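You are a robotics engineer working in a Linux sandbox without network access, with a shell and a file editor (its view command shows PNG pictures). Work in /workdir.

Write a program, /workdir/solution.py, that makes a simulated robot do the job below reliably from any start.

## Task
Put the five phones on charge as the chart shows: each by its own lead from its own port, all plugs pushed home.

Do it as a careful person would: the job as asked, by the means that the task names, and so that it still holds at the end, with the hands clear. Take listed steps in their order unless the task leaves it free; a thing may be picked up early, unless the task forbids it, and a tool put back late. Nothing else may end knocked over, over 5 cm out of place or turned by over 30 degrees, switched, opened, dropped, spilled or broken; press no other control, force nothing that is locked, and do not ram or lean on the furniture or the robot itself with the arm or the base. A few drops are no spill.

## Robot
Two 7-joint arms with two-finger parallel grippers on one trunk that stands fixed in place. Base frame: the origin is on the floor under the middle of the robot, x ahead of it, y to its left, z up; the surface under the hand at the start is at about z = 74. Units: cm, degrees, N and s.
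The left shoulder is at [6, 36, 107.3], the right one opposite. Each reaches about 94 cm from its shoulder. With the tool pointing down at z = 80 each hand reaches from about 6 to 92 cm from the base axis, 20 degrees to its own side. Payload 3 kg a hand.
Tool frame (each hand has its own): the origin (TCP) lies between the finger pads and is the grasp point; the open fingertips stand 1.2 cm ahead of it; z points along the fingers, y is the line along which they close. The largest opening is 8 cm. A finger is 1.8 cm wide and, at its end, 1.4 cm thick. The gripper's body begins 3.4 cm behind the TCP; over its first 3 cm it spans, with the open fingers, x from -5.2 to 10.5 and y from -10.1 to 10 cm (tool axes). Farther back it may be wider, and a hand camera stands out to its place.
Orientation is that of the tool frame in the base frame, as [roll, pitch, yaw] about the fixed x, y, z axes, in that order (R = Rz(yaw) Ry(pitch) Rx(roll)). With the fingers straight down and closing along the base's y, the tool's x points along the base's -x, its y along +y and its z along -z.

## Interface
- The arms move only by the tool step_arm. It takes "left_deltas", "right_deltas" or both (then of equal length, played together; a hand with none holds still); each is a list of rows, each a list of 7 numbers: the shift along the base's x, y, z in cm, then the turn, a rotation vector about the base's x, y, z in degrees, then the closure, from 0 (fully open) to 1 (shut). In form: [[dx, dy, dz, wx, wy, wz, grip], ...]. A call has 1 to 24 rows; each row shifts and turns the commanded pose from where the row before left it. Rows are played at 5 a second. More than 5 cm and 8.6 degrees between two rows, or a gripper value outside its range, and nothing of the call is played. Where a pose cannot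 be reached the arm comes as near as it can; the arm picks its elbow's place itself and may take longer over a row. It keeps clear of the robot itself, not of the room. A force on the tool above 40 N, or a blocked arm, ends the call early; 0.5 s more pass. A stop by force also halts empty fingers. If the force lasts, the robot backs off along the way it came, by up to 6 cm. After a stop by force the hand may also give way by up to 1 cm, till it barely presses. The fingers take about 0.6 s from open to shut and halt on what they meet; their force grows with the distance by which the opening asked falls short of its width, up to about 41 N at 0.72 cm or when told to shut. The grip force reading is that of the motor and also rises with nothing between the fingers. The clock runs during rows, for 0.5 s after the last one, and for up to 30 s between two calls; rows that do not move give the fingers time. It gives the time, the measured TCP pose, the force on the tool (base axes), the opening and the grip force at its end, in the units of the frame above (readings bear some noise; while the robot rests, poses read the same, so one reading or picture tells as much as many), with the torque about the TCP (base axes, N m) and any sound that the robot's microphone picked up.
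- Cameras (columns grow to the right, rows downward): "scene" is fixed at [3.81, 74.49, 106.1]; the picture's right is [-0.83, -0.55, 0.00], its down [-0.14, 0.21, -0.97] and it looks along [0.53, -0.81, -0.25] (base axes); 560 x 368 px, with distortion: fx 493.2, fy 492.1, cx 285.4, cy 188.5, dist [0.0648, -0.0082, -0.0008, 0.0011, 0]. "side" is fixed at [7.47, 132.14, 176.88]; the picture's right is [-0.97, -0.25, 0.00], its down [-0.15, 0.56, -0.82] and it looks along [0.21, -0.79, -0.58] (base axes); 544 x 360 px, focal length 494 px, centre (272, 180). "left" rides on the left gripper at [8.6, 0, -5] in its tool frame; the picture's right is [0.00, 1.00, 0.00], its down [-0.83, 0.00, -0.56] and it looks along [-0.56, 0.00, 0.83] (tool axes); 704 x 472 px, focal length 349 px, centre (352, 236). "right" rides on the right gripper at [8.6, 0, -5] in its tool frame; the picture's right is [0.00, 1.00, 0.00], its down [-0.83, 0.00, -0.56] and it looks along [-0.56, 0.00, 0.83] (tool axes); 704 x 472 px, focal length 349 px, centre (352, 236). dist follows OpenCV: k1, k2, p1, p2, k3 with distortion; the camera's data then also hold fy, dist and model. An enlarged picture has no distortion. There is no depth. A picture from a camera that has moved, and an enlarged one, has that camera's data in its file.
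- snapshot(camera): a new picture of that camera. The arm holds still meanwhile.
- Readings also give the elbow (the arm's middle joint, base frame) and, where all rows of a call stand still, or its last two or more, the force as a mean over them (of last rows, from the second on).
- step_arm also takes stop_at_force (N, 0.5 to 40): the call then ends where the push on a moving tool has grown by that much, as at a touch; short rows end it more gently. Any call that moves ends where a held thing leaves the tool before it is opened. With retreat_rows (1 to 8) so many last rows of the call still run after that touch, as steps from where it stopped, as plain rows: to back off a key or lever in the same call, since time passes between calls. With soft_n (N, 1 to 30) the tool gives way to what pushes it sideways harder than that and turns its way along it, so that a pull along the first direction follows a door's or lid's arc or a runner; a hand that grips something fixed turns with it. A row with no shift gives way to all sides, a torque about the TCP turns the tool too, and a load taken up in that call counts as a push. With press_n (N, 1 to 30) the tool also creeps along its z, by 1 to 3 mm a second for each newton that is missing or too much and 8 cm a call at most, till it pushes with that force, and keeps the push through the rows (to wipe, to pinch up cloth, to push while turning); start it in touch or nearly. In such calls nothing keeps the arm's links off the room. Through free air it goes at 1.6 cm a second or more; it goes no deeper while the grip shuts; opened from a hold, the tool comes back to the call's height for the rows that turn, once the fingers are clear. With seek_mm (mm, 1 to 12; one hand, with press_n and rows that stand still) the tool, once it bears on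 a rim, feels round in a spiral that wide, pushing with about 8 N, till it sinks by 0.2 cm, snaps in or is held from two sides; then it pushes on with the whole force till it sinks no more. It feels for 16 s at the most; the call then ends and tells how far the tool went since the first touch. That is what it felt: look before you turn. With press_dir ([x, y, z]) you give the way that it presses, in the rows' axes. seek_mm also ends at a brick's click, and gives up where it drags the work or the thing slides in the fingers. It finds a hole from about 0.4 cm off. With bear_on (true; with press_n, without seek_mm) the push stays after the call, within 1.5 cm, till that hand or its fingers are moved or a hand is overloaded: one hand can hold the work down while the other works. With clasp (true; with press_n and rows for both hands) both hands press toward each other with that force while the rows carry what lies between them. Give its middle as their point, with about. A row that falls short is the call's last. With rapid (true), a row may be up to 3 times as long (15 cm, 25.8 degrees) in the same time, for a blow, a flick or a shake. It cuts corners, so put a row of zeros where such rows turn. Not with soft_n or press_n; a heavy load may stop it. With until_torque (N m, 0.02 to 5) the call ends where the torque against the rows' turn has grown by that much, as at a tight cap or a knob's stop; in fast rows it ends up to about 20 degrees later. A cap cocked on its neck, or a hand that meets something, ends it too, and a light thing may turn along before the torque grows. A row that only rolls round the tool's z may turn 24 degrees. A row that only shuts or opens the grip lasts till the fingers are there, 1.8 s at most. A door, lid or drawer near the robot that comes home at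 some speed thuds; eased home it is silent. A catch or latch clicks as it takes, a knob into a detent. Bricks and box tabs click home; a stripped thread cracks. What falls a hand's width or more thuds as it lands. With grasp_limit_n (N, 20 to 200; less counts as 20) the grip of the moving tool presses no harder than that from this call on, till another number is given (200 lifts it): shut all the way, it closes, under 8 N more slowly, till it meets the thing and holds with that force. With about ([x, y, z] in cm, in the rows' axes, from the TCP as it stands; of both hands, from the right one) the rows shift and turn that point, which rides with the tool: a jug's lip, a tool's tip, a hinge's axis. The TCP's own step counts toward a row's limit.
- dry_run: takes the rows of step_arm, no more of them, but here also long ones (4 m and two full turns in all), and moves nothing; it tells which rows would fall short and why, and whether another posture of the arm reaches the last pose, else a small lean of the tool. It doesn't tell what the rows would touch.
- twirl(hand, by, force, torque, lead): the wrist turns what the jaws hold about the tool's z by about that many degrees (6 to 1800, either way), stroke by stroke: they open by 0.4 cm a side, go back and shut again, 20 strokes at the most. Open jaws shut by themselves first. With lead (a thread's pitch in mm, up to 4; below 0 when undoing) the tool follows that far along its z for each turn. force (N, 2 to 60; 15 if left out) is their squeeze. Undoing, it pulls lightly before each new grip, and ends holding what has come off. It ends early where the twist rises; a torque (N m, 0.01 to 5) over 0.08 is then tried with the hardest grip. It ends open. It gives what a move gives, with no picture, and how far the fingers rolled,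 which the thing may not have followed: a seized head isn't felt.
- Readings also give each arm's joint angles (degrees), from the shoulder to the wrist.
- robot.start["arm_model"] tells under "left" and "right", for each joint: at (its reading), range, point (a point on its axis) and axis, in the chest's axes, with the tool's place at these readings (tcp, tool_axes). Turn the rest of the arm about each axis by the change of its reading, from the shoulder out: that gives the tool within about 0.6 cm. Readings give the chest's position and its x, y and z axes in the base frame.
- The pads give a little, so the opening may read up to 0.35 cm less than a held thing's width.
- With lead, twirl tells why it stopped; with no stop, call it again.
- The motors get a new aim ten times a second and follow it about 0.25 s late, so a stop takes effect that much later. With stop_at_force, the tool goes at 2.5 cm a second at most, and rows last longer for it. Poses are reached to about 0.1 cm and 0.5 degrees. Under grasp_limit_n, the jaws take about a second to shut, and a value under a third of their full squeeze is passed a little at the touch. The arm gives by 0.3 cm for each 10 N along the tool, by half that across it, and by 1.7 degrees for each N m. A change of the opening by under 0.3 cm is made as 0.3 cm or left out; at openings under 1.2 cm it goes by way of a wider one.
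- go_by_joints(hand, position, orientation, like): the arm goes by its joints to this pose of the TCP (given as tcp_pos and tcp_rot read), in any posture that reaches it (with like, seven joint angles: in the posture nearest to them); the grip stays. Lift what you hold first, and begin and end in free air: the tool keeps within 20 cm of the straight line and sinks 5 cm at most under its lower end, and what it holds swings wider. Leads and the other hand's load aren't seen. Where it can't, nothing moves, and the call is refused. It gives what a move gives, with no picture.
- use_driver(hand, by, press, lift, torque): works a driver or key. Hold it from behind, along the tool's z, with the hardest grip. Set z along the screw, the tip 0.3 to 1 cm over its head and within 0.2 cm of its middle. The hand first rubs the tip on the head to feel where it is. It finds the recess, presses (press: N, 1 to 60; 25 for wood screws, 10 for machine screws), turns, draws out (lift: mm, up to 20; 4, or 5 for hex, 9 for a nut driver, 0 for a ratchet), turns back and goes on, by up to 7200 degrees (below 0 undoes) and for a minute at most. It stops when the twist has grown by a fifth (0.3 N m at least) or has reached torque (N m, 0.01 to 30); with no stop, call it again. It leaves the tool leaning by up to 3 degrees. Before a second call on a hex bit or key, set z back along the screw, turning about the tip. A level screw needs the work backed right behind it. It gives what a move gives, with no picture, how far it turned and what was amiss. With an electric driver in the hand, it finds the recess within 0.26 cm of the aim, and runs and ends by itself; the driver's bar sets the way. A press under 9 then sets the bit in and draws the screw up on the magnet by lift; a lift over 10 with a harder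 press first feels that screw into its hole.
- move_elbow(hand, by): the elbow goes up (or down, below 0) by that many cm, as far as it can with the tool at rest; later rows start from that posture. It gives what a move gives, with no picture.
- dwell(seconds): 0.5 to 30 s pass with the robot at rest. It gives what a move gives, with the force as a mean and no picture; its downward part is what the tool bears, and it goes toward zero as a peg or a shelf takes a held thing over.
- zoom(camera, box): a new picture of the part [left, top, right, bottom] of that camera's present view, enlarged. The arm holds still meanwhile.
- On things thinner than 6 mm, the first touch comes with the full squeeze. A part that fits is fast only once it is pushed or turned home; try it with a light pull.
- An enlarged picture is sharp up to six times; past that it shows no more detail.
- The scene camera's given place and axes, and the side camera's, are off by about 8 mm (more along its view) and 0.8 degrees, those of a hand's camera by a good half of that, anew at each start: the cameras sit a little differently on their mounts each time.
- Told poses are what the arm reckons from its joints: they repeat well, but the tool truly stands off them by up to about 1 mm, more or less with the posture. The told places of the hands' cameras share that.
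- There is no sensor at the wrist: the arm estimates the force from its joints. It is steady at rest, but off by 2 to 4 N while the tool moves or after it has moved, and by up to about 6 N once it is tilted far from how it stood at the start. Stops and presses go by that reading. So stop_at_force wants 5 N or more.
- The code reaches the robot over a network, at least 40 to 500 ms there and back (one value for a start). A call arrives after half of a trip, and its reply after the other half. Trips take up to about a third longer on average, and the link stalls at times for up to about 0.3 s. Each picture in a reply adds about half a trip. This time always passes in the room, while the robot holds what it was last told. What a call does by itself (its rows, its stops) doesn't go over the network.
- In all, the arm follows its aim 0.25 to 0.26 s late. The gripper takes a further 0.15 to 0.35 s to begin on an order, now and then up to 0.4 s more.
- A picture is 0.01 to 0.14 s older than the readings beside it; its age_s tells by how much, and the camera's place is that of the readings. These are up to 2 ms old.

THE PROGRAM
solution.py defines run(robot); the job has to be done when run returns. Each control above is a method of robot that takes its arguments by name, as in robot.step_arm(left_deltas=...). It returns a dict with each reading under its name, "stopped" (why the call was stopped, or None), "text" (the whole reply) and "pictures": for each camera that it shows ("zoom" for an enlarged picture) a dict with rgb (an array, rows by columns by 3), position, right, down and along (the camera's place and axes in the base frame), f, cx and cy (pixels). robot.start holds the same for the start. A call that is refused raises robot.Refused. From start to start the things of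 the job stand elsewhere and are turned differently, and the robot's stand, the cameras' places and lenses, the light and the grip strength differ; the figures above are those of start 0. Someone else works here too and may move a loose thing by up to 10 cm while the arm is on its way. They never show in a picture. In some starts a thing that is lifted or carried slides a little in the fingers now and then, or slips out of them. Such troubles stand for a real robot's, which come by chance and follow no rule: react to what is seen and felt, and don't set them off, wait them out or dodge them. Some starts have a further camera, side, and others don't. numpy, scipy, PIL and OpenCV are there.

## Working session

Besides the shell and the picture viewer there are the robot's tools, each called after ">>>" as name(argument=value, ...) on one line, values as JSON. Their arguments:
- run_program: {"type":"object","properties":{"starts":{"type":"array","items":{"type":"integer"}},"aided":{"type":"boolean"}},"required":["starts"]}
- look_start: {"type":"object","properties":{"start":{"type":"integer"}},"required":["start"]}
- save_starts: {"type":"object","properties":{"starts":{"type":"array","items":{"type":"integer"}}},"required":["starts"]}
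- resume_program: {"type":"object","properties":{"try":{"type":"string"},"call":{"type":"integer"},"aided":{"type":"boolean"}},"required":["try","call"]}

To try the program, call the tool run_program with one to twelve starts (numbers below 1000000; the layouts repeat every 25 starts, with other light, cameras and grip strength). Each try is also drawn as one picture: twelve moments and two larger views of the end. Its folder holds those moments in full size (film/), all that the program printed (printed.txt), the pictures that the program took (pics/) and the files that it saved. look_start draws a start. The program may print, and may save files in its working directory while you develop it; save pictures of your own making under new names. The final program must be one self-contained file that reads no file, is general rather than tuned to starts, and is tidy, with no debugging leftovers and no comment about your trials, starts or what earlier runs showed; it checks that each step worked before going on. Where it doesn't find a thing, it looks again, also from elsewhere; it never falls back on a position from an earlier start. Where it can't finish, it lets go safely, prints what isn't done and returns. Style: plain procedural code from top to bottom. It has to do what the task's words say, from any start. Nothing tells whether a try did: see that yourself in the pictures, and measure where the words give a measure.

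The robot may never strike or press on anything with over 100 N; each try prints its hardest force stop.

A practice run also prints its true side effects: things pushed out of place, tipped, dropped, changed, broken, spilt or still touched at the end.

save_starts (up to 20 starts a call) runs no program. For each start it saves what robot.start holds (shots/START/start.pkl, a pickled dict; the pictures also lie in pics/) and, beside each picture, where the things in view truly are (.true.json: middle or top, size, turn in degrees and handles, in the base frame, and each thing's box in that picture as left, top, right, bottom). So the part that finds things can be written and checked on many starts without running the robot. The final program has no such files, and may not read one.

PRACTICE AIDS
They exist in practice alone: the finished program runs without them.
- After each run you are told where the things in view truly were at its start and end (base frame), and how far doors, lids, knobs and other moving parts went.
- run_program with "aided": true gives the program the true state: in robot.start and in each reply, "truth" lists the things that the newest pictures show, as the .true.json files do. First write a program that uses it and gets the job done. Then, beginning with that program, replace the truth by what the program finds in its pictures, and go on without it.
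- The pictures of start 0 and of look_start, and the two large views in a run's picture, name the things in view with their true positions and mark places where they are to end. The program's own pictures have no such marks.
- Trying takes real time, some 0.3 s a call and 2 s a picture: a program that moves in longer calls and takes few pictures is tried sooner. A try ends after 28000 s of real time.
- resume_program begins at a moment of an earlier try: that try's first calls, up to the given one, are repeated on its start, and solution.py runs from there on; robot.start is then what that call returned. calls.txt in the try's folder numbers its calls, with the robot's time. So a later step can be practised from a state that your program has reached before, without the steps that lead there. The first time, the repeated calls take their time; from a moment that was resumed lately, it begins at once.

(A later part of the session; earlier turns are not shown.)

View /workdir/view/a.png

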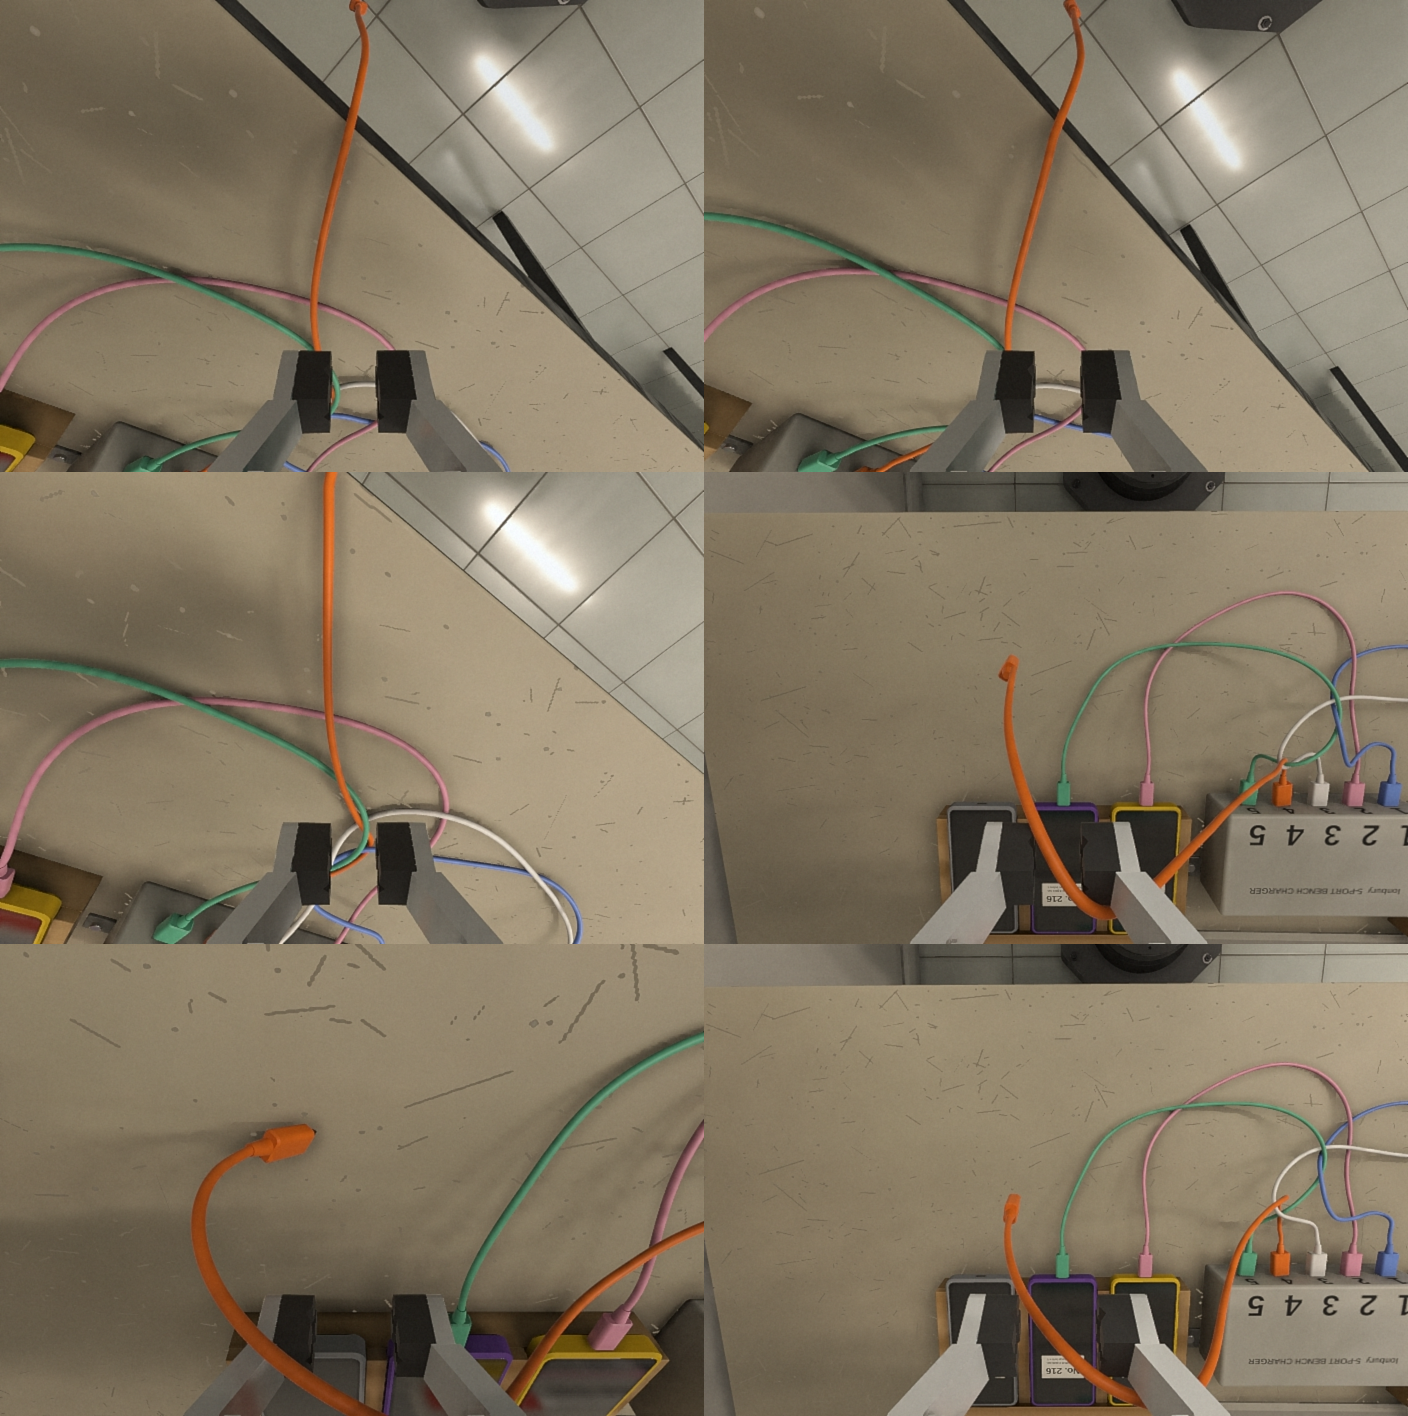

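```bash
cd /workdir && cat exp9.py; grep -h -A1 "FLATTEN" runs/04[3-6]*/log.txt | grep -v "^--" | cut -c1-110 | paste - - | awk '{$1="";$2="";print}' | cut -c1-140
```

```text
def _go(robot):
    job=DEV.job=SimpleNamespace(robot=Spy(robot),reading=robot.start,**pickle.loads(RESUME[1])); DEV.calls=200
    job.seated={(l,'flat') for l in('green','orange','pink')}; job.snapped=set(job.seated)
    job.tries=Counter({('pink','flat'):3,('pink','oval'):2,('green','flat'):1,('orange','flat'):2,('blue','flat'):1})
    job.reading=robot.dwell(seconds=0.5)
    for h in HANDS: job.closure[h]=1-job.reading[h+'_gripper_width']/8.03
    DEV.cap=45
    work(job)
  FLATTEN True 0.8 [252 412] held None 42.0
  FLATTEN True 1.2 [288 468] fit [ 0.27 0.03 -0.45 -16. 0. ] [(([ 0.16, 0.14, -0.86]), 0)]
  FLATTEN True 0.8 [342 554] held None 42.1
  FLATTEN True 1.44 [371 596] fit [ -0.19 0. -0.33 0.5 -40. ] [(([-0.22, -0.13, -0.43]), 0)]
  FLATTEN True 1.48 [589 920] fit [ 0.62 0.01 -0.69 -0.5 30. ] [(([ 0.72, -0.05, -0.83]), 0)]
  FLATTEN True 0.84 [837 1310] held None 18.9
  FLATTEN True 1.12 [892 1393] fit [ 0.73 0.02 -0.21 -2.5 -45. ] [(([ 1.14, 0.07, -0.55]), 2)]
  FLATTEN True 0.72 [235 381] held None 27.4
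  FLATTEN True 1.42 [275 491] fit [-0.17 -0. -0.36 0. 40. ] [(([-0.27, -0.07, -0.41]), 0)]
  FLATTEN True 1.42 [312 558] fit [-0.22 -0. -0.39 0. 40. ] [(([-0.3 , -0.1 , -0.41]), 0)]
  FLATTEN True 0.83 [346 617] held None 41.9
  FLATTEN True 0.85 [375 667] held None 32.0
  FLATTEN True 1.51 [405 718] fit [ -0.19 -0.01 -0.26 4.5 -25. ] [(([-0.13, -0.07, -0.53]), 0)]
  FLATTEN True 1.39 [440 782] held None 41.4
  FLATTEN True 1.55 [468 830] fit [ -0.25 -0.01 -0.49 0. -25. ] [(([-0.21, -0.08, -0.59]), 0)]
  FLATTEN True 1.42 [504 892] fit [ -0.12 -0. -0.33 1.5 -35. ] [(([-0.23, -0.08, -0.39]), 0)]
  FLATTEN True 1.55 [540 958] fit [ 0.26 0. -0.25 3.5 -20. ] [(([ 0.48, -0.09, -0.6 ]), 0)]
  FLATTEN True 1.19 [591 1057] fit [ 0.14 -0.01 -0.67 0. 0. ] [(([ 0.25, 0.03, -0.85]), 0)]
  FLATTEN True 0.0 [209 330] held None 23.1
  FLATTEN True 0.0 [235 368] held None 22.7
  FLATTEN True 0.83 [260 404] held None 32.2
  FLATTEN True 0.0 [289 448] held None 21.9
  FLATTEN True 0.0 [323 496] held None 0.1
  FLATTEN True 1.18 [231 360] fit [ 0.24 -0.07 -1.01 -23.5 5. ] [(([ 0.44, -0.04, -0.87]), 1)]
  FLATTEN True 0.0 [281 574] held None 34.5
  FLATTEN True 1.12 [219 401] fit [ 0.14 0.04 -0.45 0.5 -45. ] [(([ 0.32, 0.03, -0.59]), 0)]
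  FLATTEN True 1.17 [254 462] fit [-0.06 0.05 -0.44 0. 35. ] [(([ 0.21, 0.01, -0.68]), 0)]
  FLATTEN True 0.7 [288 521] held None 38.9
  FLATTEN True 1.09 [316 570] held None 33.6
  FLATTEN True 0.7 [553 988] held None 39.2
  FLATTEN True 0.7 [581 1039] held None 38.9
  FLATTEN True 1.22 [610 1089] fit [ -0.06 -0. -0.53 -1.5 -25. ] [(([-0.14, 0.09, -0.61]), -1)]
  FLATTEN True 1.2 [645 1153] fit [ -0.04 -0. -0.51 -0.5 -30. ] [(([-0.08, 0.04, -0.63]), 0)]
  FLATTEN True 0.7 [679 1212] held None 39.7
  FLATTEN True 1.2 [708 1260] fit [ 0.01 -0. -0.51 -1. -25. ] [(([ 0.02, 0.02, -0.6 ]), 0)]
```

```bash
cd /workdir && cat > e48.py <<'EOF'
from ed import sub, subfn
# keep plugs from the near edge, and draw a lead that hangs over it well in
sub('src/f_handle.py','''| (points[..., 0] < job.edge + 5))
''','''| (points[..., 0] < job.edge + 5))
    cost += 1.5 * ramp(points[..., 0] - job.edge, 10, 5)
''')
sub('src/g_run.py','''    return points[np.argmax(out if out.max() > -3 and thick.max() < 0.5 else thick)]
''','''    point = points[np.argmax(out if out.max() > -3 and thick.max() < 0.5 else thick)]
    return point - [HANGING * (point[0] < job.edge + 1.5), 0, 0]
''')
sub('src/a_head.py','PINCH_OPENING, LIGHT_PINCH = 1.4, 0.18\n','PINCH_OPENING, LIGHT_PINCH, HANGING = 1.4, 0.18, 9.0\n')
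sub('src/g_run.py','np.arange(-4.4, 1.0, step)','np.arange(-4.4, 1.5, step)')
sub('src/g_run.py','(np.abs(along + 0.2) < 0.65)','(np.abs(along) < 0.9)')
EOF
python3 e48.py; cat > gall.py <<'EOF'
from cl import *
import re
out=[]
for f in sorted(glob.glob('runs/04[3-6]*/g[0-9]*.pkl')):
    pic,socket,kind,t=pickle.load(open(f,'rb'))
    n=int(f[-7:-4]); old=[float(l.split()[3]) for l in open(f[:-8]+'log.txt') if l.startswith(f'[{n} ') and 'GAP' in l]
    g=seat_gap(pic,socket,kind); out.append(g)
    if not old or abs(g-old[0])>0.02 or g>0.1: print(f,old,round(g,3),t)
print(len(out))
EOF
python3 gall.py
cat > exp10.py <<'EOF'
def roll_v(job, hand, end, hold, narrow, start, travel, force):
    size = PLUGS[end[1]]
    width, middle = size["width"], raised(hold.pose * [1, 1, 1, 1, 0, 0], TABLE + TIP)
    side = np.r_[heading(middle[3] + 90), 0, 0, 0]
    set_opening(job, hand, width + 0.6)
    pic = picture(job, hand, HELD_BOX)
    side *= np.sign(fit_held_plug(pic, pic, end[1], rolls=(-60, -40, 40, 60))[5])
    over = raised(middle, middle[2] + width + 0.7)
    move(job, hand, over, over - ((width - narrow) / 2 + start) * side)
    say('  opening', set_opening(job, hand, width - narrow))
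    shift(job, hand, -1.4 * UP, 0.15, stop_at_force=5)
    z = lambda: round(hand_pose(job, hand)[2] - middle[2], 2)
    say('  touch', z()); picture(job, hand, HELD_BOX)
    for _ in range(travel):
        if z() > 0.3:
            shift(job, hand, 0.7 * side[:3], 0.1, press_n=force)
            say('  rolled', z(), job.reading[hand + '_force'])
    picture(job, hand, HELD_BOX)
    job.closure[hand] = 1.0 - (width - 0.05) / FULL_OPENING
    play(job, {hand: [still_row(job, hand)] * 8}, press_n=force)
    say('  opened', z(), job.reading[hand + '_gripper_width'])
    picture(job, hand, HELD_BOX)
    if z() > 0.3:
        shift(job, hand, 0.7 * side[:3], 0.1, press_n=force)
        say('  more', z())
    shift(job, hand, 0.12 * UP, 0.5)
    set_opening(job, hand, 0.0)
    pic = picture(job, hand, HELD_BOX)
    fit_held_plug(pic, pic, end[1], (GRIP_BACK, 0, -0.7))

def _go(robot):
    job=DEV.job=SimpleNamespace(robot=Spy(robot),reading=robot.start,**pickle.loads(RESUME[1])); DEV.calls=RESUME[0]
    job.reading=robot.dwell(seconds=0.5); DEV.calls+=1
    view=overview(job); plugs=loose_plugs(job,view)
    end=[e for e in plugs if plugs[e].width<1.15][0]; plug=plugs[end]; hand=able_hands(job,view,end,plugs)[0]
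    for variant in VARIANTS:
        say('VARIANT',variant)
        hold=plug_hold(job,view,plug,hand)
        close=close_look(job,hand,hold.pose,hold.opening,0.6)
        plug=[p for p in close.plugs if p.lead==end[0]][0]
        hold=plug_hold(job,close,plug,hand)
        job.closure[hand]=1.0-hold.opening/FULL_OPENING
        lower(job,hand,hold.pose); grip_plug(job,hand,hold)
        if job.reading[hand+'_gripper_width']<1.0: roll_v(job,hand,end,hold,*variant)
        let_go(job,hand)
VARIANTS=[(0.4,0.55,3,10),(0.4,0.55,4,10),(0.6,0.6,3,10),(0.4,0.55,3,16),(0.4,0.4,3,10),(0.6,0.6,4,16)]
EOF
python3 build.py resume runs/046_start13418 660 exp10.py
```

```text
runs/045_start12215/g382.pkl [2.21] -0.01 [('blue oval plug', 50.2, -90.0, 90)]
runs/045_start12215/g386.pkl [2.14] 0.508 [('white oval plug', 50.2, -90.0, 90)]
runs/045_start12215/g453.pkl [2.21] 0.0 [('blue oval plug', 50.2, -90.0, 92)]
runs/045_start12215/g457.pkl [2.16] 0.0 [('white oval plug', 50.2, -90.0, 91)]
runs/045_start12215/g515.pkl [2.22] 0.0 [('blue oval plug', 50.2, -90.0, 92)]
runs/045_start12215/g519.pkl [1.718] 0.0 [('white oval plug', 50.2, -90.0, 91)]
runs/045_start12317/g373.pkl [0.17] 0.17 [('white flat plug', 50.2, -84.0, 89)]
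runs/045_start12601/g349.pkl [0.12] 0.12 [('blue flat plug', 55.3, -90.0, 90)]
runs/045_start12601/g402.pkl [0.12] 0.12 [('blue flat plug', 55.3, -90.0, 90)]
runs/045_start12601/g464.pkl [0.11] 0.11 [('blue flat plug', 55.3, -90.0, 91)]
runs/045_start12601/g509.pkl [0.1] 0.1 [('white flat plug', 55.3, -90.0, 90)]
runs/045_start12601/g517.pkl [0.12] 0.12 [('blue flat plug', 55.3, -90.0, 91)]
runs/045_start12710/g688.pkl [0.14] 0.14 [('blue flat plug', 60.2, -84.0, 90)]
runs/045_start12818/g524.pkl [1.71] -0.01 [('green flat plug', 70.3, -90.0, 90)]
runs/045_start12818/g536.pkl [0.1] 0.1 [('pink flat plug', 70.3, -90.0, 91)]
runs/045_start12924/g412.pkl [0.1] 0.1 [('white flat plug', 50.2, -90.0, 90)]
runs/045_start13000/g398.pkl [0.11] 0.11 [('blue flat plug', 55.3, -90.0, 90)]
runs/045_start13000/g447.pkl [0.11] 0.11 [('pink flat plug', 55.3, -90.0, 90)]
runs/045_start13000/g451.pkl [0.11] 0.11 [('blue flat plug', 55.3, -90.0, 91)]
runs/045_start13000/g509.pkl [0.1] 0.1 [('pink flat plug', 55.3, -90.0, 90)]
runs/045_start13000/g513.pkl [0.1] 0.1 [('blue flat plug', 55.3, -90.0, 91)]
runs/045_start13000/g562.pkl [0.1] 0.1 [('pink flat plug', 55.3, -90.0, 90)]
runs/045_start13315/g405.pkl [0.106] 0.11 [('green flat plug', 50.2, -95.0, 91)]
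runs/045_start13315/g413.pkl [0.19] 0.19 [('white flat plug', 50.2, -99.0, 90)]
runs/046_start12421/g352.pkl [0.17] 0.17 [('white oval plug', 69.9, -90.0, 90)]
runs/046_start13401/g488.pkl [0.435] -0.02 [('green flat plug', 55.3, -90.0, 90)]
runs/046_start13401/g492.pkl [-0.07] -0.05 [('orange flat plug', 55.3, -90.0, 90)]
runs/046_start13401/g496.pkl [-0.01] 0.02 [('white flat plug', 55.3, -90.0, 88)]
runs/046_start13401/g504.pkl [-0.06] 0.04 [('blue flat plug', 55.3, -90.0, 90)]
runs/046_start13401/g508.pkl [0.509] 0.509 [('blue oval plug', 55.2, 90.0, 90)]
runs/046_start13401/g512.pkl [0.5] 0.5 [('white oval plug', 55.2, -90.0, 90)]
runs/046_start13401/g563.pkl [-0.05] -0.03 [('orange flat plug', 55.3, -90.0, 90)]
runs/046_start13401/g575.pkl [-0.05] -0.03 [('blue flat plug', 55.3, -90.0, 90)]
runs/046_start13401/g579.pkl [0.485] 0.485 [('blue oval plug', 55.2, 90.0, 91)]
runs/046_start13401/g583.pkl [0.47] -0.04 [('white oval plug', 55.2, -90.0, 91)]
runs/046_start13401/g621.pkl [-0.07] -0.03 [('green flat plug', 55.3, -90.0, 91)]
runs/046_start13401/g625.pkl [-0.05] -0.03 [('orange flat plug', 55.3, -90.0, 90)]
runs/046_start13401/g641.pkl [0.491] -0.01 [('blue oval plug', 55.2, 90.0, 91)]
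runs/046_start13401/g645.pkl [0.485] 0.485 [('white oval plug', 55.2, -90.0, 91)]
runs/046_start13417/g374.pkl [0.1] 0.1 [('blue flat plug', 50.3, -90.0, 89)]
runs/046_start13418/g735.pkl [0.17] 0.17 [('green flat plug', 70.2, -94.0, 91)]
runs/046_start13418/g739.pkl [0.22] 0.22 [('orange flat plug', 70.1, -87.0, 90)]
425
1646 lines
```

>>> resume_program(try="046_start13418", call=660, aided=true)

```text
start 13418: the program crashed; ended at 1273 s after 59 calls; force stops 2, the hardest at 40 N; side effects: none; picture: runs/047_start13418/film.png
truly, at the start (base frame, cm): blue charging lead middle [62.8, 6.1, 74.3]; blue flat plug middle [68.4, -19.5, 74.4], turned -169.0 degrees; blue oval plug middle [57.9, 31.8, 74.4], turned 7.0 degrees; pink charging lead middle [63.1, -2.2, 74.4]; pink flat plug middle [67.0, 23.7, 74.7], turned -9.0 degrees; pink oval plug middle [59.7, -28.1, 74.4], turned 172.0 degrees; white charging lead middle [60.3, 9.6, 74.3]; white flat plug middle [57.1, -16.2, 74.4], turned 172.0 degrees; white oval plug middle [63.0, 35.4, 74.4], turned 3.0 degrees; orange charging lead middle [66.1, 7.0, 74.2]; orange flat plug middle [67.7, 33.0, 74.4], turned -3.0 degrees; orange oval plug middle [64.9, -18.9, 74.4], turned -176.0 degrees; green charging lead middle [51.0, -12.4, 74.2]; green flat plug middle [47.2, 13.6, 74.4], turned 9.0 degrees; green oval plug middle [55.0, -38.3, 74.4], turned -171.0 degrees; purple cased phone middle [78.8, -23.3, 77.2], turned -90.0 degrees
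truly, at the end (base frame, cm): blue charging lead middle [60.4, 10.2, 76.3]; blue flat plug middle [70.3, 9.7, 77.2], turned -90.0 degrees; blue oval plug middle [69.8, 19.9, 77.2], turned 90.0 degrees; pink charging lead middle [57.6, -3.7, 75.1]; pink flat plug middle [70.3, 6.1, 77.2], turned -90.0 degrees; pink oval plug middle [70.2, -14.9, 77.2], turned -90.0 degrees; white charging lead middle [60.9, 11.0, 76.0]; white flat plug middle [70.3, 2.5, 77.2], turned -90.0 degrees; white oval plug middle [70.2, 28.2, 77.2], turned -90.0 degrees; orange charging lead middle [56.3, -14.2, 75.4]; orange flat plug middle [70.1, -1.2, 77.2], turned -87.0 degrees; orange oval plug middle [64.0, -30.0, 74.7], turned -86.0 degrees; green charging lead middle [59.0, -9.9, 75.8]; green flat plug middle [70.2, -4.6, 77.2], turned -94.0 degrees; green oval plug middle [70.2, -23.3, 77.2], turned -90.0 degrees; grey cased phone middle [78.8, -31.7, 77.2], turned -90.0 degrees
Traceback (most recent call last):
  File "solution.py", line 1587, in run
    try: _go(robot)
         ~~~^^^^^^^
  File "solution.py", line 1638, in _go
    close=close_look(job,hand,hold.pose,hold.opening,0.6)
                              ^^^^^^^^^
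AttributeError: 'NoneType' object has no attribute 'pose'
```

```bash
cd /workdir; cat runs/047_start13418/log.txt | cut -c1-170; cat > zp.py <<'EOF'
from cl import *
d=sys.argv[1]; W=int(sys.argv[2]) if len(sys.argv)>2 else 5
ims=[]
for f in sorted(glob.glob(d+'/p[0-9]*.pkl')):
    p=pickle.load(open(f,'rb'))
    if p['f']>500:
        im=cv2.resize(p['rgb'],(352,236)); cv2.putText(im,f.split('/')[-1][1:4],(5,25),0,0.8,(255,0,0),2); ims.append(im)
while len(ims)%W: ims.append(ims[0]*0)
Image.fromarray(np.vstack([np.hstack(ims[k:k+W]) for k in range(0,len(ims),W)])).save('view/a.png')
EOF
python3 zp.py runs/047_start13418
```

```text
[665 1184] overview seated 9 o(-8,-31,-14,1.0) | oO1.5
[665 1184] VARIANT (0.4, 0.55, 3, 10)
[673 1198]    lower [ -7.77 -31.22   1.3  -15.     0.     0.  ] left 0.02 
[674 1200]    width 0.7
[676 1201]    fit [ 0.35  0.16 -0.53  0.   45.  ] [(([ 0.08,  0.37, -0.55]), 0)]
[678 1205]   opening 0.83
[679 1207]   touch 1.36
[681 1210]   rolled 1.09 [-0.7, 1.1, 5.5]
[682 1213]   rolled 0.82 [-3.1, -5.2, 9.8]
[683 1215]   rolled 0.82 [-0.5, -5.2, 8.9]
[685 1219]   opened 0.81 1.2
[687 1222]   more 0.22
[689 1225]    width 1.17
[690 1225]    fit [  0.06  -0.    -0.66   0.   -40.  ] [(([-0.04,  0.09, -0.8 ]), 0)]
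[692 1230] VARIANT (0.4, 0.55, 4, 10)
[700 1241]    lower [ -7.65 -29.73   1.3   -6.     0.     0.  ] left 0.03 
[701 1242]    width 0.73
[703 1244]    fit [ 0.42  0.09 -0.61  1.5  45.  ] [(([ 0.08,  0.32, -0.6 ]), 0)]
[705 1248]   opening 0.83
[706 1250]   touch 1.37
[708 1253]   rolled 1.05 [-3.0, 2.1, 6.6]
[709 1255]   rolled 0.82 [-2.4, -5.5, 9.9]
[710 1258]   rolled 0.82 [-2.8, -7.8, 8.1]
[711 1260]   rolled 0.82 [-2.3, -9.5, 10.7]
[713 1263]   opened 0.06 1.3
[716 1267]    width 1.22
[717 1267]    fit [ -0.01  -0.01  -0.55  -1.5  -20.  ] [(([-0.01,  0.06, -0.71]), -1)]
[719 1273] VARIANT (0.6, 0.6, 3, 10)
```

View /workdir/view/a.png

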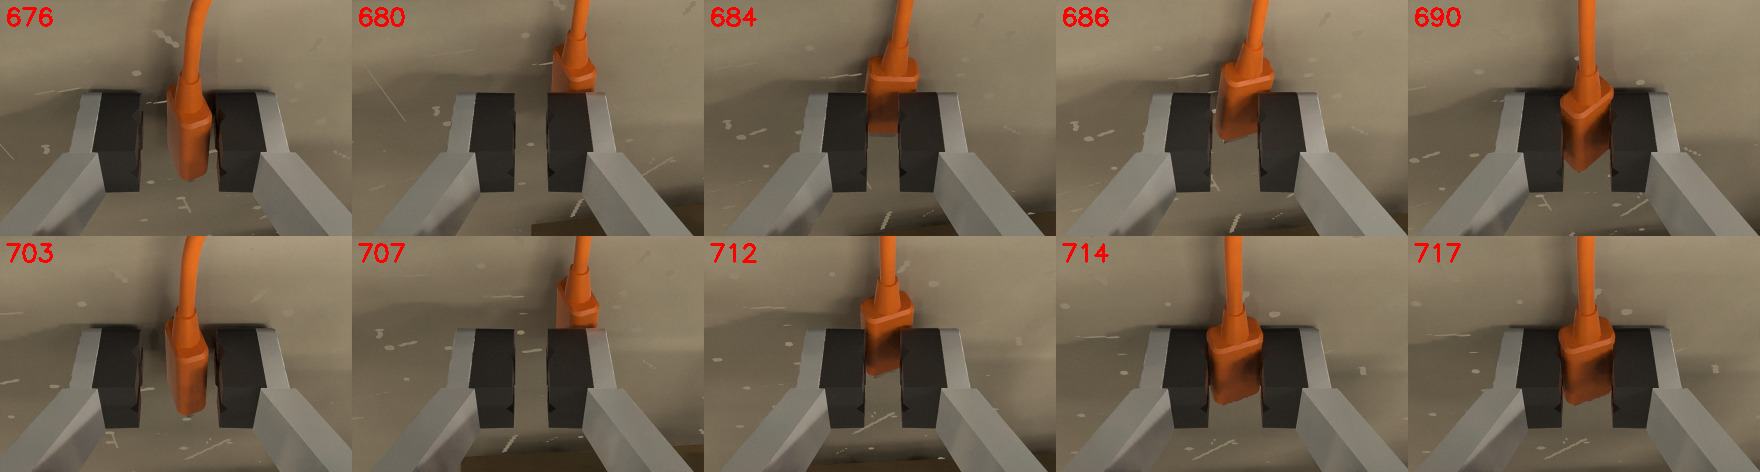

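```bash
cd /workdir && cat > exp10.py <<'EOF'
def roll_v(job, hand, end, hold, narrow, travel, force, back, wide):
    size = PLUGS[end[1]]
    width, middle = size["width"], raised(hold.pose * [1, 1, 1, 1, 0, 0], TABLE + TIP)
    side = np.r_[heading(middle[3] + 90), 0, 0, 0]
    set_opening(job, hand, width + 0.6)
    pic = picture(job, hand, HELD_BOX)
    lean = fit_held_plug(pic, pic, end[1], rolls=(-60, -40, 40, 60))
    side *= np.sign(lean[5])
    over = raised(middle, middle[2] + width + 0.7)
    move(job, hand, over, over - ((width - narrow) / 2 + 0.55) * side)
    set_opening(job, hand, width - narrow)
    shift(job, hand, -1.4 * UP, 0.15, stop_at_force=5)
    z = lambda: round(hand_pose(job, hand)[2] - middle[2], 2)
    for _ in range(travel):
        if z() > 0.3:
            shift(job, hand, 0.7 * side[:3], 0.1, press_n=force)
    if back: shift(job, hand, -back * side[:3], 0.1, press_n=force)
    say('  rolled', z(), job.reading[hand + '_force'])
    picture(job, hand, HELD_BOX)
    job.closure[hand] = 1.0 - (width + wide) / FULL_OPENING
    play(job, {hand: [still_row(job, hand)] * 8}, press_n=force)
    say('  opened', z(), job.reading[hand + '_gripper_width'])
    picture(job, hand, HELD_BOX)
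    if z() > 0.3:
        job.closure[hand] = 1.0 - (width + wide + 0.3) / FULL_OPENING
        play(job, {hand: [still_row(job, hand)] * 8}, press_n=force)
        say('  more', z(), job.reading[hand + '_gripper_width'])
    shift(job, hand, 0.12 * UP, 0.5)
    set_opening(job, hand, 0.0)
    pic = picture(job, hand, HELD_BOX)
    fit_held_plug(pic, pic, end[1], (GRIP_BACK, 0, -0.7))

def _go(robot):
    job=DEV.job=SimpleNamespace(robot=Spy(robot),reading=robot.start,**pickle.loads(RESUME[1])); DEV.calls=RESUME[0]
    job.reading=robot.dwell(seconds=0.5); DEV.calls+=1
    view=overview(job); plugs=loose_plugs(job,view)
    end=[e for e in plugs if plugs[e].width<1.15][0]; plug=plugs[end]; hand=able_hands(job,view,end,plugs)[0]
    home=plug.place+[-2,0,0]; hold=plug_hold(job,view,plug,hand)
    for variant in VARIANTS:
        say('VARIANT',variant)
        close=close_look(job,hand,hold.pose,hold.opening,0.6)
        plug=[p for p in close.plugs if p.lead==end[0]][0]
        hold=plug_hold(job,close,plug,hand)
        job.closure[hand]=1.0-hold.opening/FULL_OPENING
        lower(job,hand,hold.pose); grip_plug(job,hand,hold)
        if job.reading[hand+'_gripper_width']<1.0: roll_v(job,hand,end,hold,*variant)
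        hold.pose=pose_at([home[0],home[1],TABLE+TIP+0.3],-20)
        move(job,hand,raised(hand_pose(job,hand),TABLE+3),raised(hold.pose,TABLE+3),hold.pose)
        let_go(job,hand)
VARIANTS=[(0.4,4,10,0,-0.05),(0.4,3,10,0,0.1),(0.25,4,10,0,0.05),(0.4,4,18,0,-0.05),(0.4,4,10,0.15,0.0),(0.4,3,22,0,0.0),(0.2,3,18,0,0.1),(0.6,4,14,0,0.05)]
EOF
python3 build.py resume runs/046_start13418 660 exp10.py
```

```text
1650 lines
```

>>> resume_program(try="046_start13418", call=660, aided=true)

```text
start 13418: the program ran to its end; ended at 1534 s after 222 calls; force stops 5, the hardest at 40 N; side effects: none; picture: runs/048_start13418/film.png
truly, at the start (base frame, cm): blue charging lead middle [62.8, 6.1, 74.3]; blue flat plug middle [68.4, -19.5, 74.4], turned -169.0 degrees; blue oval plug middle [57.9, 31.8, 74.4], turned 7.0 degrees; pink charging lead middle [63.1, -2.2, 74.4]; pink flat plug middle [67.0, 23.7, 74.7], turned -9.0 degrees; pink oval plug middle [59.7, -28.1, 74.4], turned 172.0 degrees; white charging lead middle [60.3, 9.6, 74.3]; white flat plug middle [57.1, -16.2, 74.4], turned 172.0 degrees; white oval plug middle [63.0, 35.4, 74.4], turned 3.0 degrees; orange charging lead middle [66.1, 7.0, 74.2]; orange flat plug middle [67.7, 33.0, 74.4], turned -3.0 degrees; orange oval plug middle [64.9, -18.9, 74.4], turned -176.0 degrees; green charging lead middle [51.0, -12.4, 74.2]; green flat plug middle [47.2, 13.6, 74.4], turned 9.0 degrees; green oval plug middle [55.0, -38.3, 74.4], turned -171.0 degrees; purple cased phone middle [78.8, -23.3, 77.2], turned -90.0 degrees
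truly, at the end (base frame, cm): blue charging lead middle [60.4, 10.2, 76.2]; blue flat plug middle [70.3, 9.7, 77.2], turned -90.0 degrees; blue oval plug middle [69.8, 19.9, 77.2], turned 90.0 degrees; pink charging lead middle [57.6, -3.7, 75.1]; pink flat plug middle [70.3, 6.1, 77.2], turned -90.0 degrees; pink oval plug middle [70.2, -14.9, 77.2], turned -90.0 degrees; white charging lead middle [60.9, 11.0, 76.0]; white flat plug middle [70.3, 2.5, 77.2], turned -90.0 degrees; white oval plug middle [70.2, 28.2, 77.2], turned -90.0 degrees; orange charging lead middle [55.9, -14.2, 75.4]; orange flat plug middle [70.1, -1.1, 77.2], turned -89.0 degrees; orange oval plug middle [61.8, -33.0, 74.7], turned -107.0 degrees; green charging lead middle [58.9, -9.8, 75.8]; green flat plug middle [70.2, -4.6, 77.2], turned -94.0 degrees; green oval plug middle [70.2, -23.3, 77.2], turned -90.0 degrees; grey cased phone middle [78.8, -31.7, 77.2], turned -90.0 degrees
seated 9 turns 28 t 1534.0 real 382 pressed {} gaps []
```

```bash
cd /workdir; grep -v "lower" runs/048_start13418/log.txt | cut -c1-150; python3 zp.py runs/048_start13418 4
```

```text
[665 1184] overview seated 9 o(-8,-31,-14,1.0) | oO1.5
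[665 1184] VARIANT (0.4, 4, 10, 0, -0.05)
[674 1200]    width 0.73
[676 1202]    fit [ 0.41  0.11 -0.59  0.5  45.  ] [(([ 0.08,  0.28, -0.58]), 0)]
[683 1218]   rolled 0.82 [-2.2, -5.8, 10.3]
[685 1222]   opened 0.82 1.2
[687 1225]   more 0.8 1.51
[689 1227]    width 0.0
[690 1227]    fit [ 0.2   0.01 -0.77 24.5   5.  ] [(([-0.02,  0.05, -1.61]), 0)]
[693 1235] VARIANT (0.4, 3, 10, 0, 0.1)
[702 1247]    width 0.73
[704 1248]    fit [ 0.24  0.07 -0.58  1.   65.  ] [(([ 0.03,  0.19, -0.56]), 0)]
[710 1262]   rolled 0.82 [-2.0, -8.6, 10.3]
[712 1265]   opened 0.06 1.38
[715 1267]       STOPPED stopped in row 1 (right hand): the force on the tool passed its limit at 40 N (the reading ['roll_v', 'set_opening'] [0.9, -0
[715 1268]    width 0.73
[716 1268]    fit [ 0.53 -0.19 -0.17  3.5   5.  ] [(([ 0.29,  0.1 , -0.29]), 0)]
[719 1275] VARIANT (0.25, 4, 10, 0, 0.05)
[728 1287]    width 0.73
[730 1288]    fit [ 0.18  0.1  -0.63  0.5  65.  ] [(([-0.15,  0.18, -0.6 ]), 0)]
[737 1305]   rolled 0.75 [-4.0, -7.9, 10.4]
[739 1308]   opened 0.75 1.4
[741 1311]   more 0.04 1.69
[743 1312]       STOPPED stopped in row 1 (right hand): the force on the tool passed its limit at 40 N (the reading ['roll_v', 'set_opening'] [0.6, -0
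[743 1313]    width 1.35
[744 1313]    fit [ 0.29 -0.04 -0.38  5.5  15.  ] [(([ 0.08,  0.18, -0.53]), 1)]
[747 1320] VARIANT (0.4, 4, 18, 0, -0.05)
[756 1333]    width 0.7
[758 1334]    fit [ 0.22  0.12 -0.58  0.5  65.  ] [(([-0.09,  0.28, -0.54]), 0)]
[765 1350]   rolled 0.82 [-0.3, -12.2, 16.5]
[767 1353]   opened 0.05 1.3
[770 1356]    width 1.22
[771 1356]    fit [ -0.07  -0.    -0.49  -2.   -20.  ] [(([-0.12,  0.13, -0.61]), -2)]
[774 1363] VARIANT (0.4, 4, 10, 0.15, 0.0)
[783 1376]    width 0.7
[785 1377]    fit [ 0.3   0.14 -0.57  0.5  45.  ] [(([-0.06,  0.33, -0.57]), 0)]
[793 1394]   rolled 0.81 [-2.3, -4.7, 10.4]
[795 1398]   opened 0.82 1.25
[797 1400]   more 0.82 1.56
[799 1403]    width 0.0
[800 1403]    fit [ -0.34   0.03  -1.41 -23.     0.  ] [(([-0.14, -0.01, -1.6 ]), 0)]
[801 1403]       STOPPED stopped in row 3 (right hand): the force on the tool passed its limit at 40 N (the reading ['run', '_go'] [0.2, 0.2, 1.6] [-1
[803 1409] VARIANT (0.4, 3, 22, 0, 0.0)
[812 1421]    width 0.73
[814 1423]    fit [ 0.24  0.06 -0.62  2.   45.  ] [(([-0.07,  0.23, -0.63]), 0)]
[820 1437]   rolled 0.79 [-8.1, -15.2, 23.7]
[822 1440]   opened 0.05 1.3
[825 1443]    width 1.2
[826 1443]    fit [  0.06  -0.01  -0.51  -3.5  -15.  ] [(([ 0.07,  0.06, -0.61]), -3)]
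[829 1451] VARIANT (0.2, 3, 18, 0, 0.1)
[838 1463]    width 0.7
[840 1464]    fit [ 0.16  0.12 -0.52  0.5  45.  ] [(([-0.05,  0.3 , -0.6 ]), 0)]
[844 1471]       STOPPED stopped in row 6 (right hand): the force on the tool passed its limit at 40 N (the reading ['roll_v', 'shift'] [-0.7, -1.7, 1
[846 1478]   rolled 0.04 [-6.5, -10.2, 19.7]
[848 1481]   opened 0.04 1.27
[851 1484]    width 1.2
[852 1484]    fit [-0.14 -0.   -0.7  -0.5   0.  ] [(([-0.15,  0.07, -0.79]), 0)]
[855 1491] VARIANT (0.6, 4, 14, 0, 0.05)
[864 1503]    width 0.73
[866 1505]    fit [ 0.35  0.08 -0.53  0.   45.  ] [(([ 0.03,  0.27, -0.52]), 0)]
[873 1521]   rolled 0.82 [-2.8, -9.6, 14.9]
[875 1524]   opened 0.05 1.33
[878 1527]    width 0.7
[879 1527]    fit [ 0.37 -0.07 -0.52  5.   45.  ] [(([-0.01,  0.07, -0.64]), 0)]
[881 1531]       STOPPED stopped in row 1 (right hand): the force on the tool passed its limit at 40 N (the reading ['let_go', 'set_opening'] [0.3, -0
```

View /workdir/view/a.png

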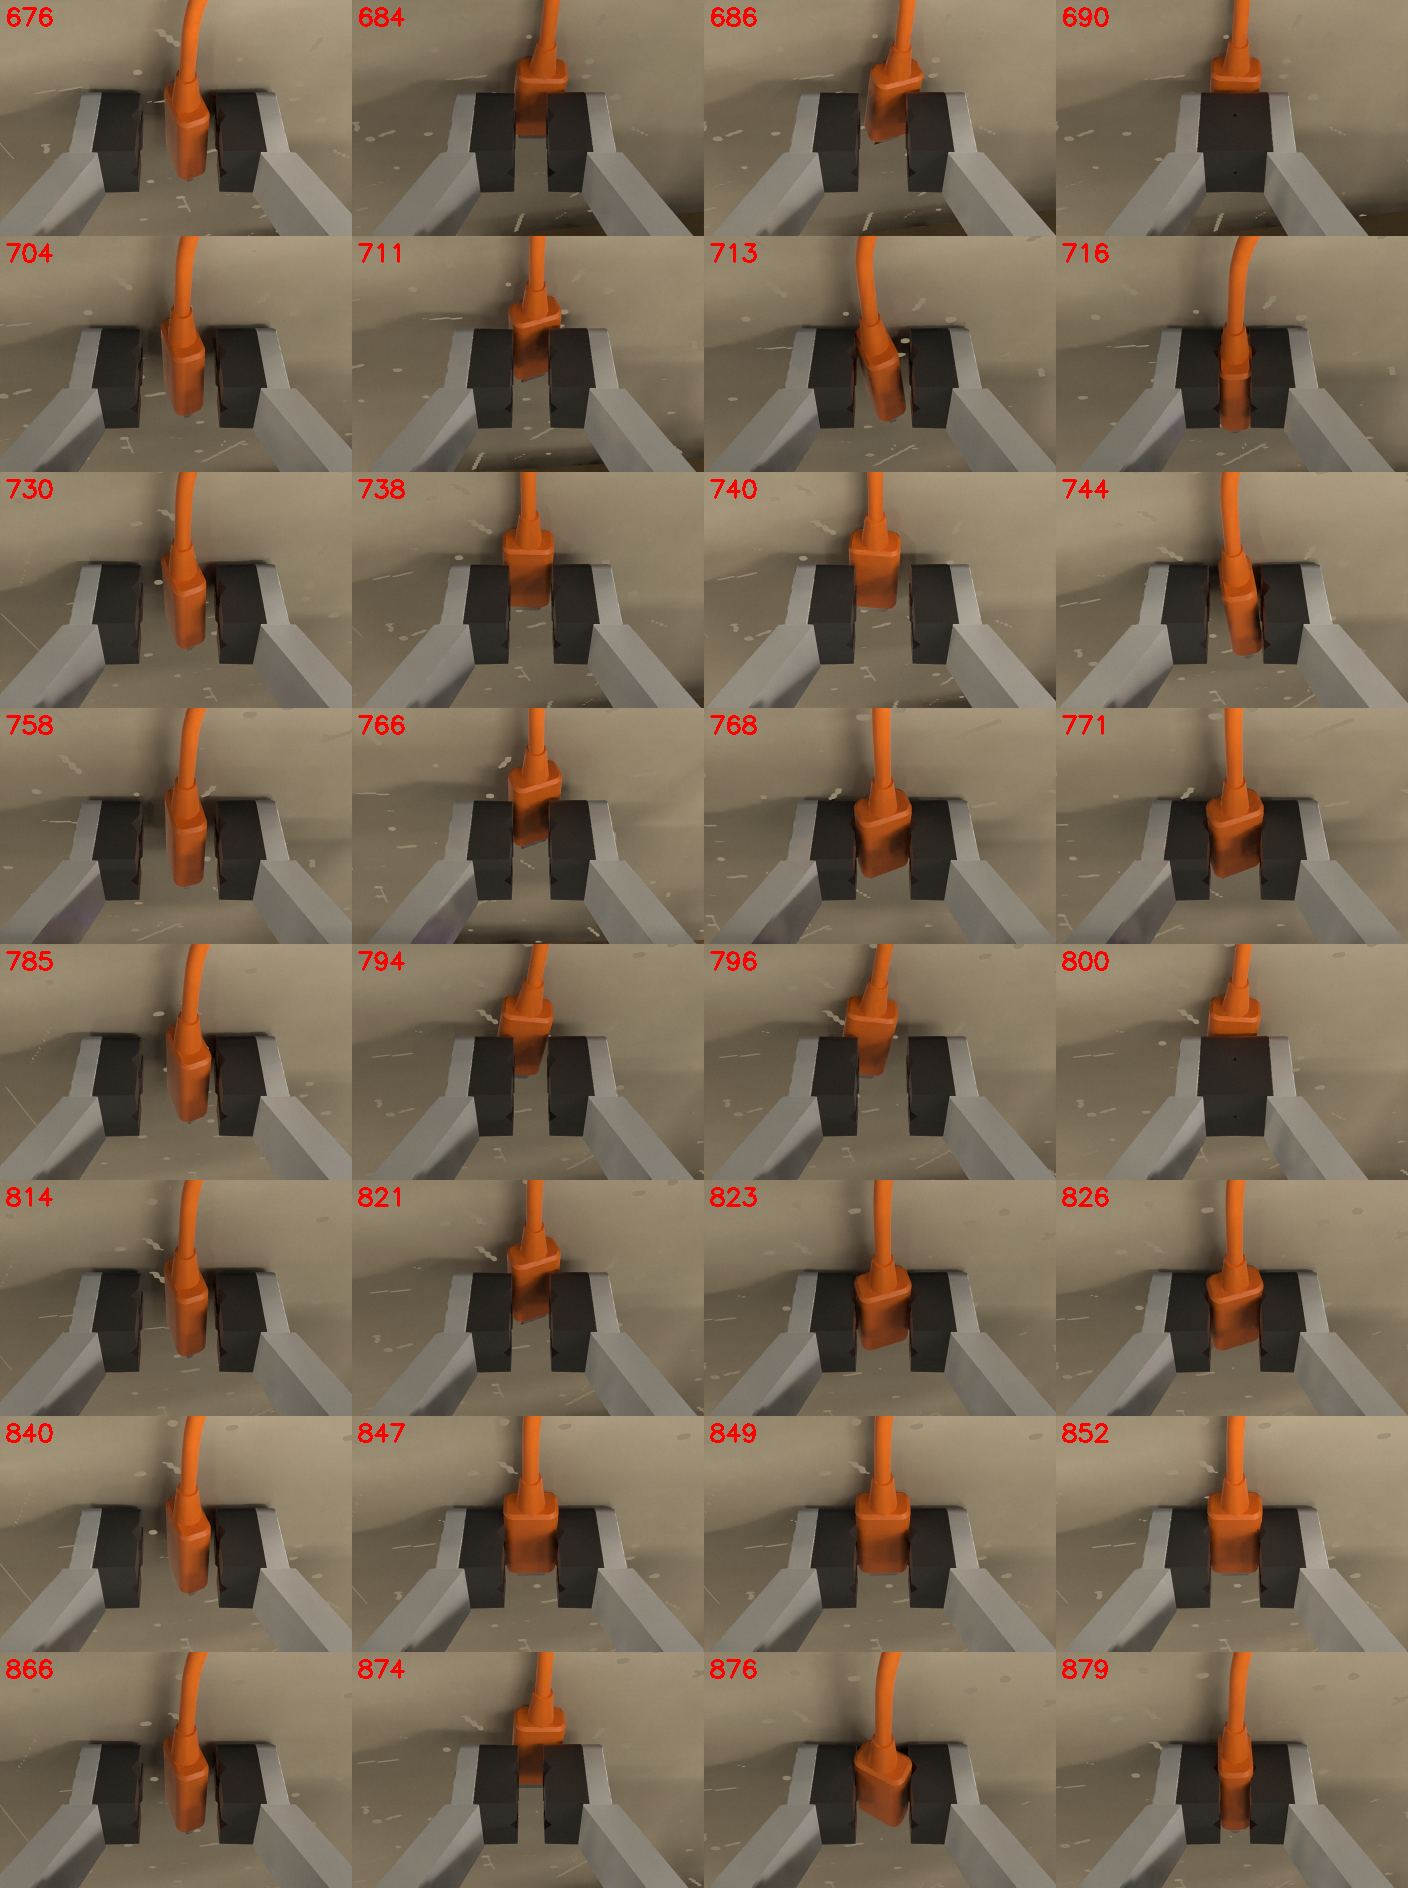

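```bash
cd /workdir && python3 - <<'EOF'
s=open('exp10.py').read()
a=s.index("    if back:"); b=s.index("    shift(job, hand, 0.12 * UP")
s=s[:a]+'''    say('  rolled', z(), job.reading[hand + '_force'])
    picture(job, hand, HELD_BOX)
    if z() > 0.3:
        play(job, {hand: [still_row(job, hand)] * 10}, press_n=28)
        say('  harder', z(), job.reading[hand + '_gripper_width'])
    picture(job, hand, HELD_BOX)
'''+s[b:]
s=s[:s.index('VARIANTS=')]+'VARIANTS=[(0.2,4,18,0,0),(0.15,4,14,0,0),(0.25,4,22,0,0),(0.2,4,18,0,0),(0.15,4,18,0,0),(0.2,4,24,0,0),(0.2,4,18,0,0),(0.15,4,14,0,0),(0.25,4,22,0,0)]\n'
open('exp10.py','w').write(s)
EOF
python3 build.py resume runs/046_start13418 660 exp10.py
```

```text
1645 lines
```

>>> resume_program(try="046_start13418", call=660, aided=true)

```text
start 13418: the program ran to its end; ended at 1535 s after 231 calls; force stops 11, the hardest at 40 N; side effects: none; picture: runs/049_start13418/film.png
truly, at the start (base frame, cm): blue charging lead middle [62.8, 6.1, 74.3]; blue flat plug middle [68.4, -19.5, 74.4], turned -169.0 degrees; blue oval plug middle [57.9, 31.8, 74.4], turned 7.0 degrees; pink charging lead middle [63.1, -2.2, 74.4]; pink flat plug middle [67.0, 23.7, 74.7], turned -9.0 degrees; pink oval plug middle [59.7, -28.1, 74.4], turned 172.0 degrees; white charging lead middle [60.3, 9.6, 74.3]; white flat plug middle [57.1, -16.2, 74.4], turned 172.0 degrees; white oval plug middle [63.0, 35.4, 74.4], turned 3.0 degrees; orange charging lead middle [66.1, 7.0, 74.2]; orange flat plug middle [67.7, 33.0, 74.4], turned -3.0 degrees; orange oval plug middle [64.9, -18.9, 74.4], turned -176.0 degrees; green charging lead middle [51.0, -12.4, 74.2]; green flat plug middle [47.2, 13.6, 74.4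], turned 9.0 degrees; green oval plug middle [55.0, -38.3, 74.4], turned -171.0 degrees; purple cased phone middle [78.8, -23.3, 77.2], turned -90.0 degrees
truly, at the end (base frame, cm): blue charging lead middle [60.4, 10.2, 76.3]; blue flat plug middle [70.3, 9.7, 77.2], turned -90.0 degrees; blue oval plug middle [69.8, 19.9, 77.2], turned 90.0 degrees; pink charging lead middle [57.6, -3.7, 75.1]; pink flat plug middle [70.3, 6.1, 77.2], turned -90.0 degrees; pink oval plug middle [70.2, -14.9, 77.2], turned -90.0 degrees; white charging lead middle [60.9, 11.1, 76.0]; white flat plug middle [70.3, 2.5, 77.2], turned -90.0 degrees; white oval plug middle [70.2, 28.2, 77.2], turned -90.0 degrees; orange charging lead middle [55.7, -14.5, 75.4]; orange flat plug middle [70.1, -1.1, 77.2], turned -88.0 degrees; orange oval plug middle [61.4, -32.9, 74.7], turned -101.0 degrees; green charging lead middle [58.9, -9.9, 75.8]; green flat plug middle [70.2, -4.6, 77.2], turned -94.0 degrees; green oval plug middle [70.2, -23.3, 77.2], turned -90.0 degrees; grey cased phone middle [78.8, -31.7, 77.2], turned -90.0 degrees
seated 9 turns 28 t 1535.3 real 682 pressed {} gaps []
```

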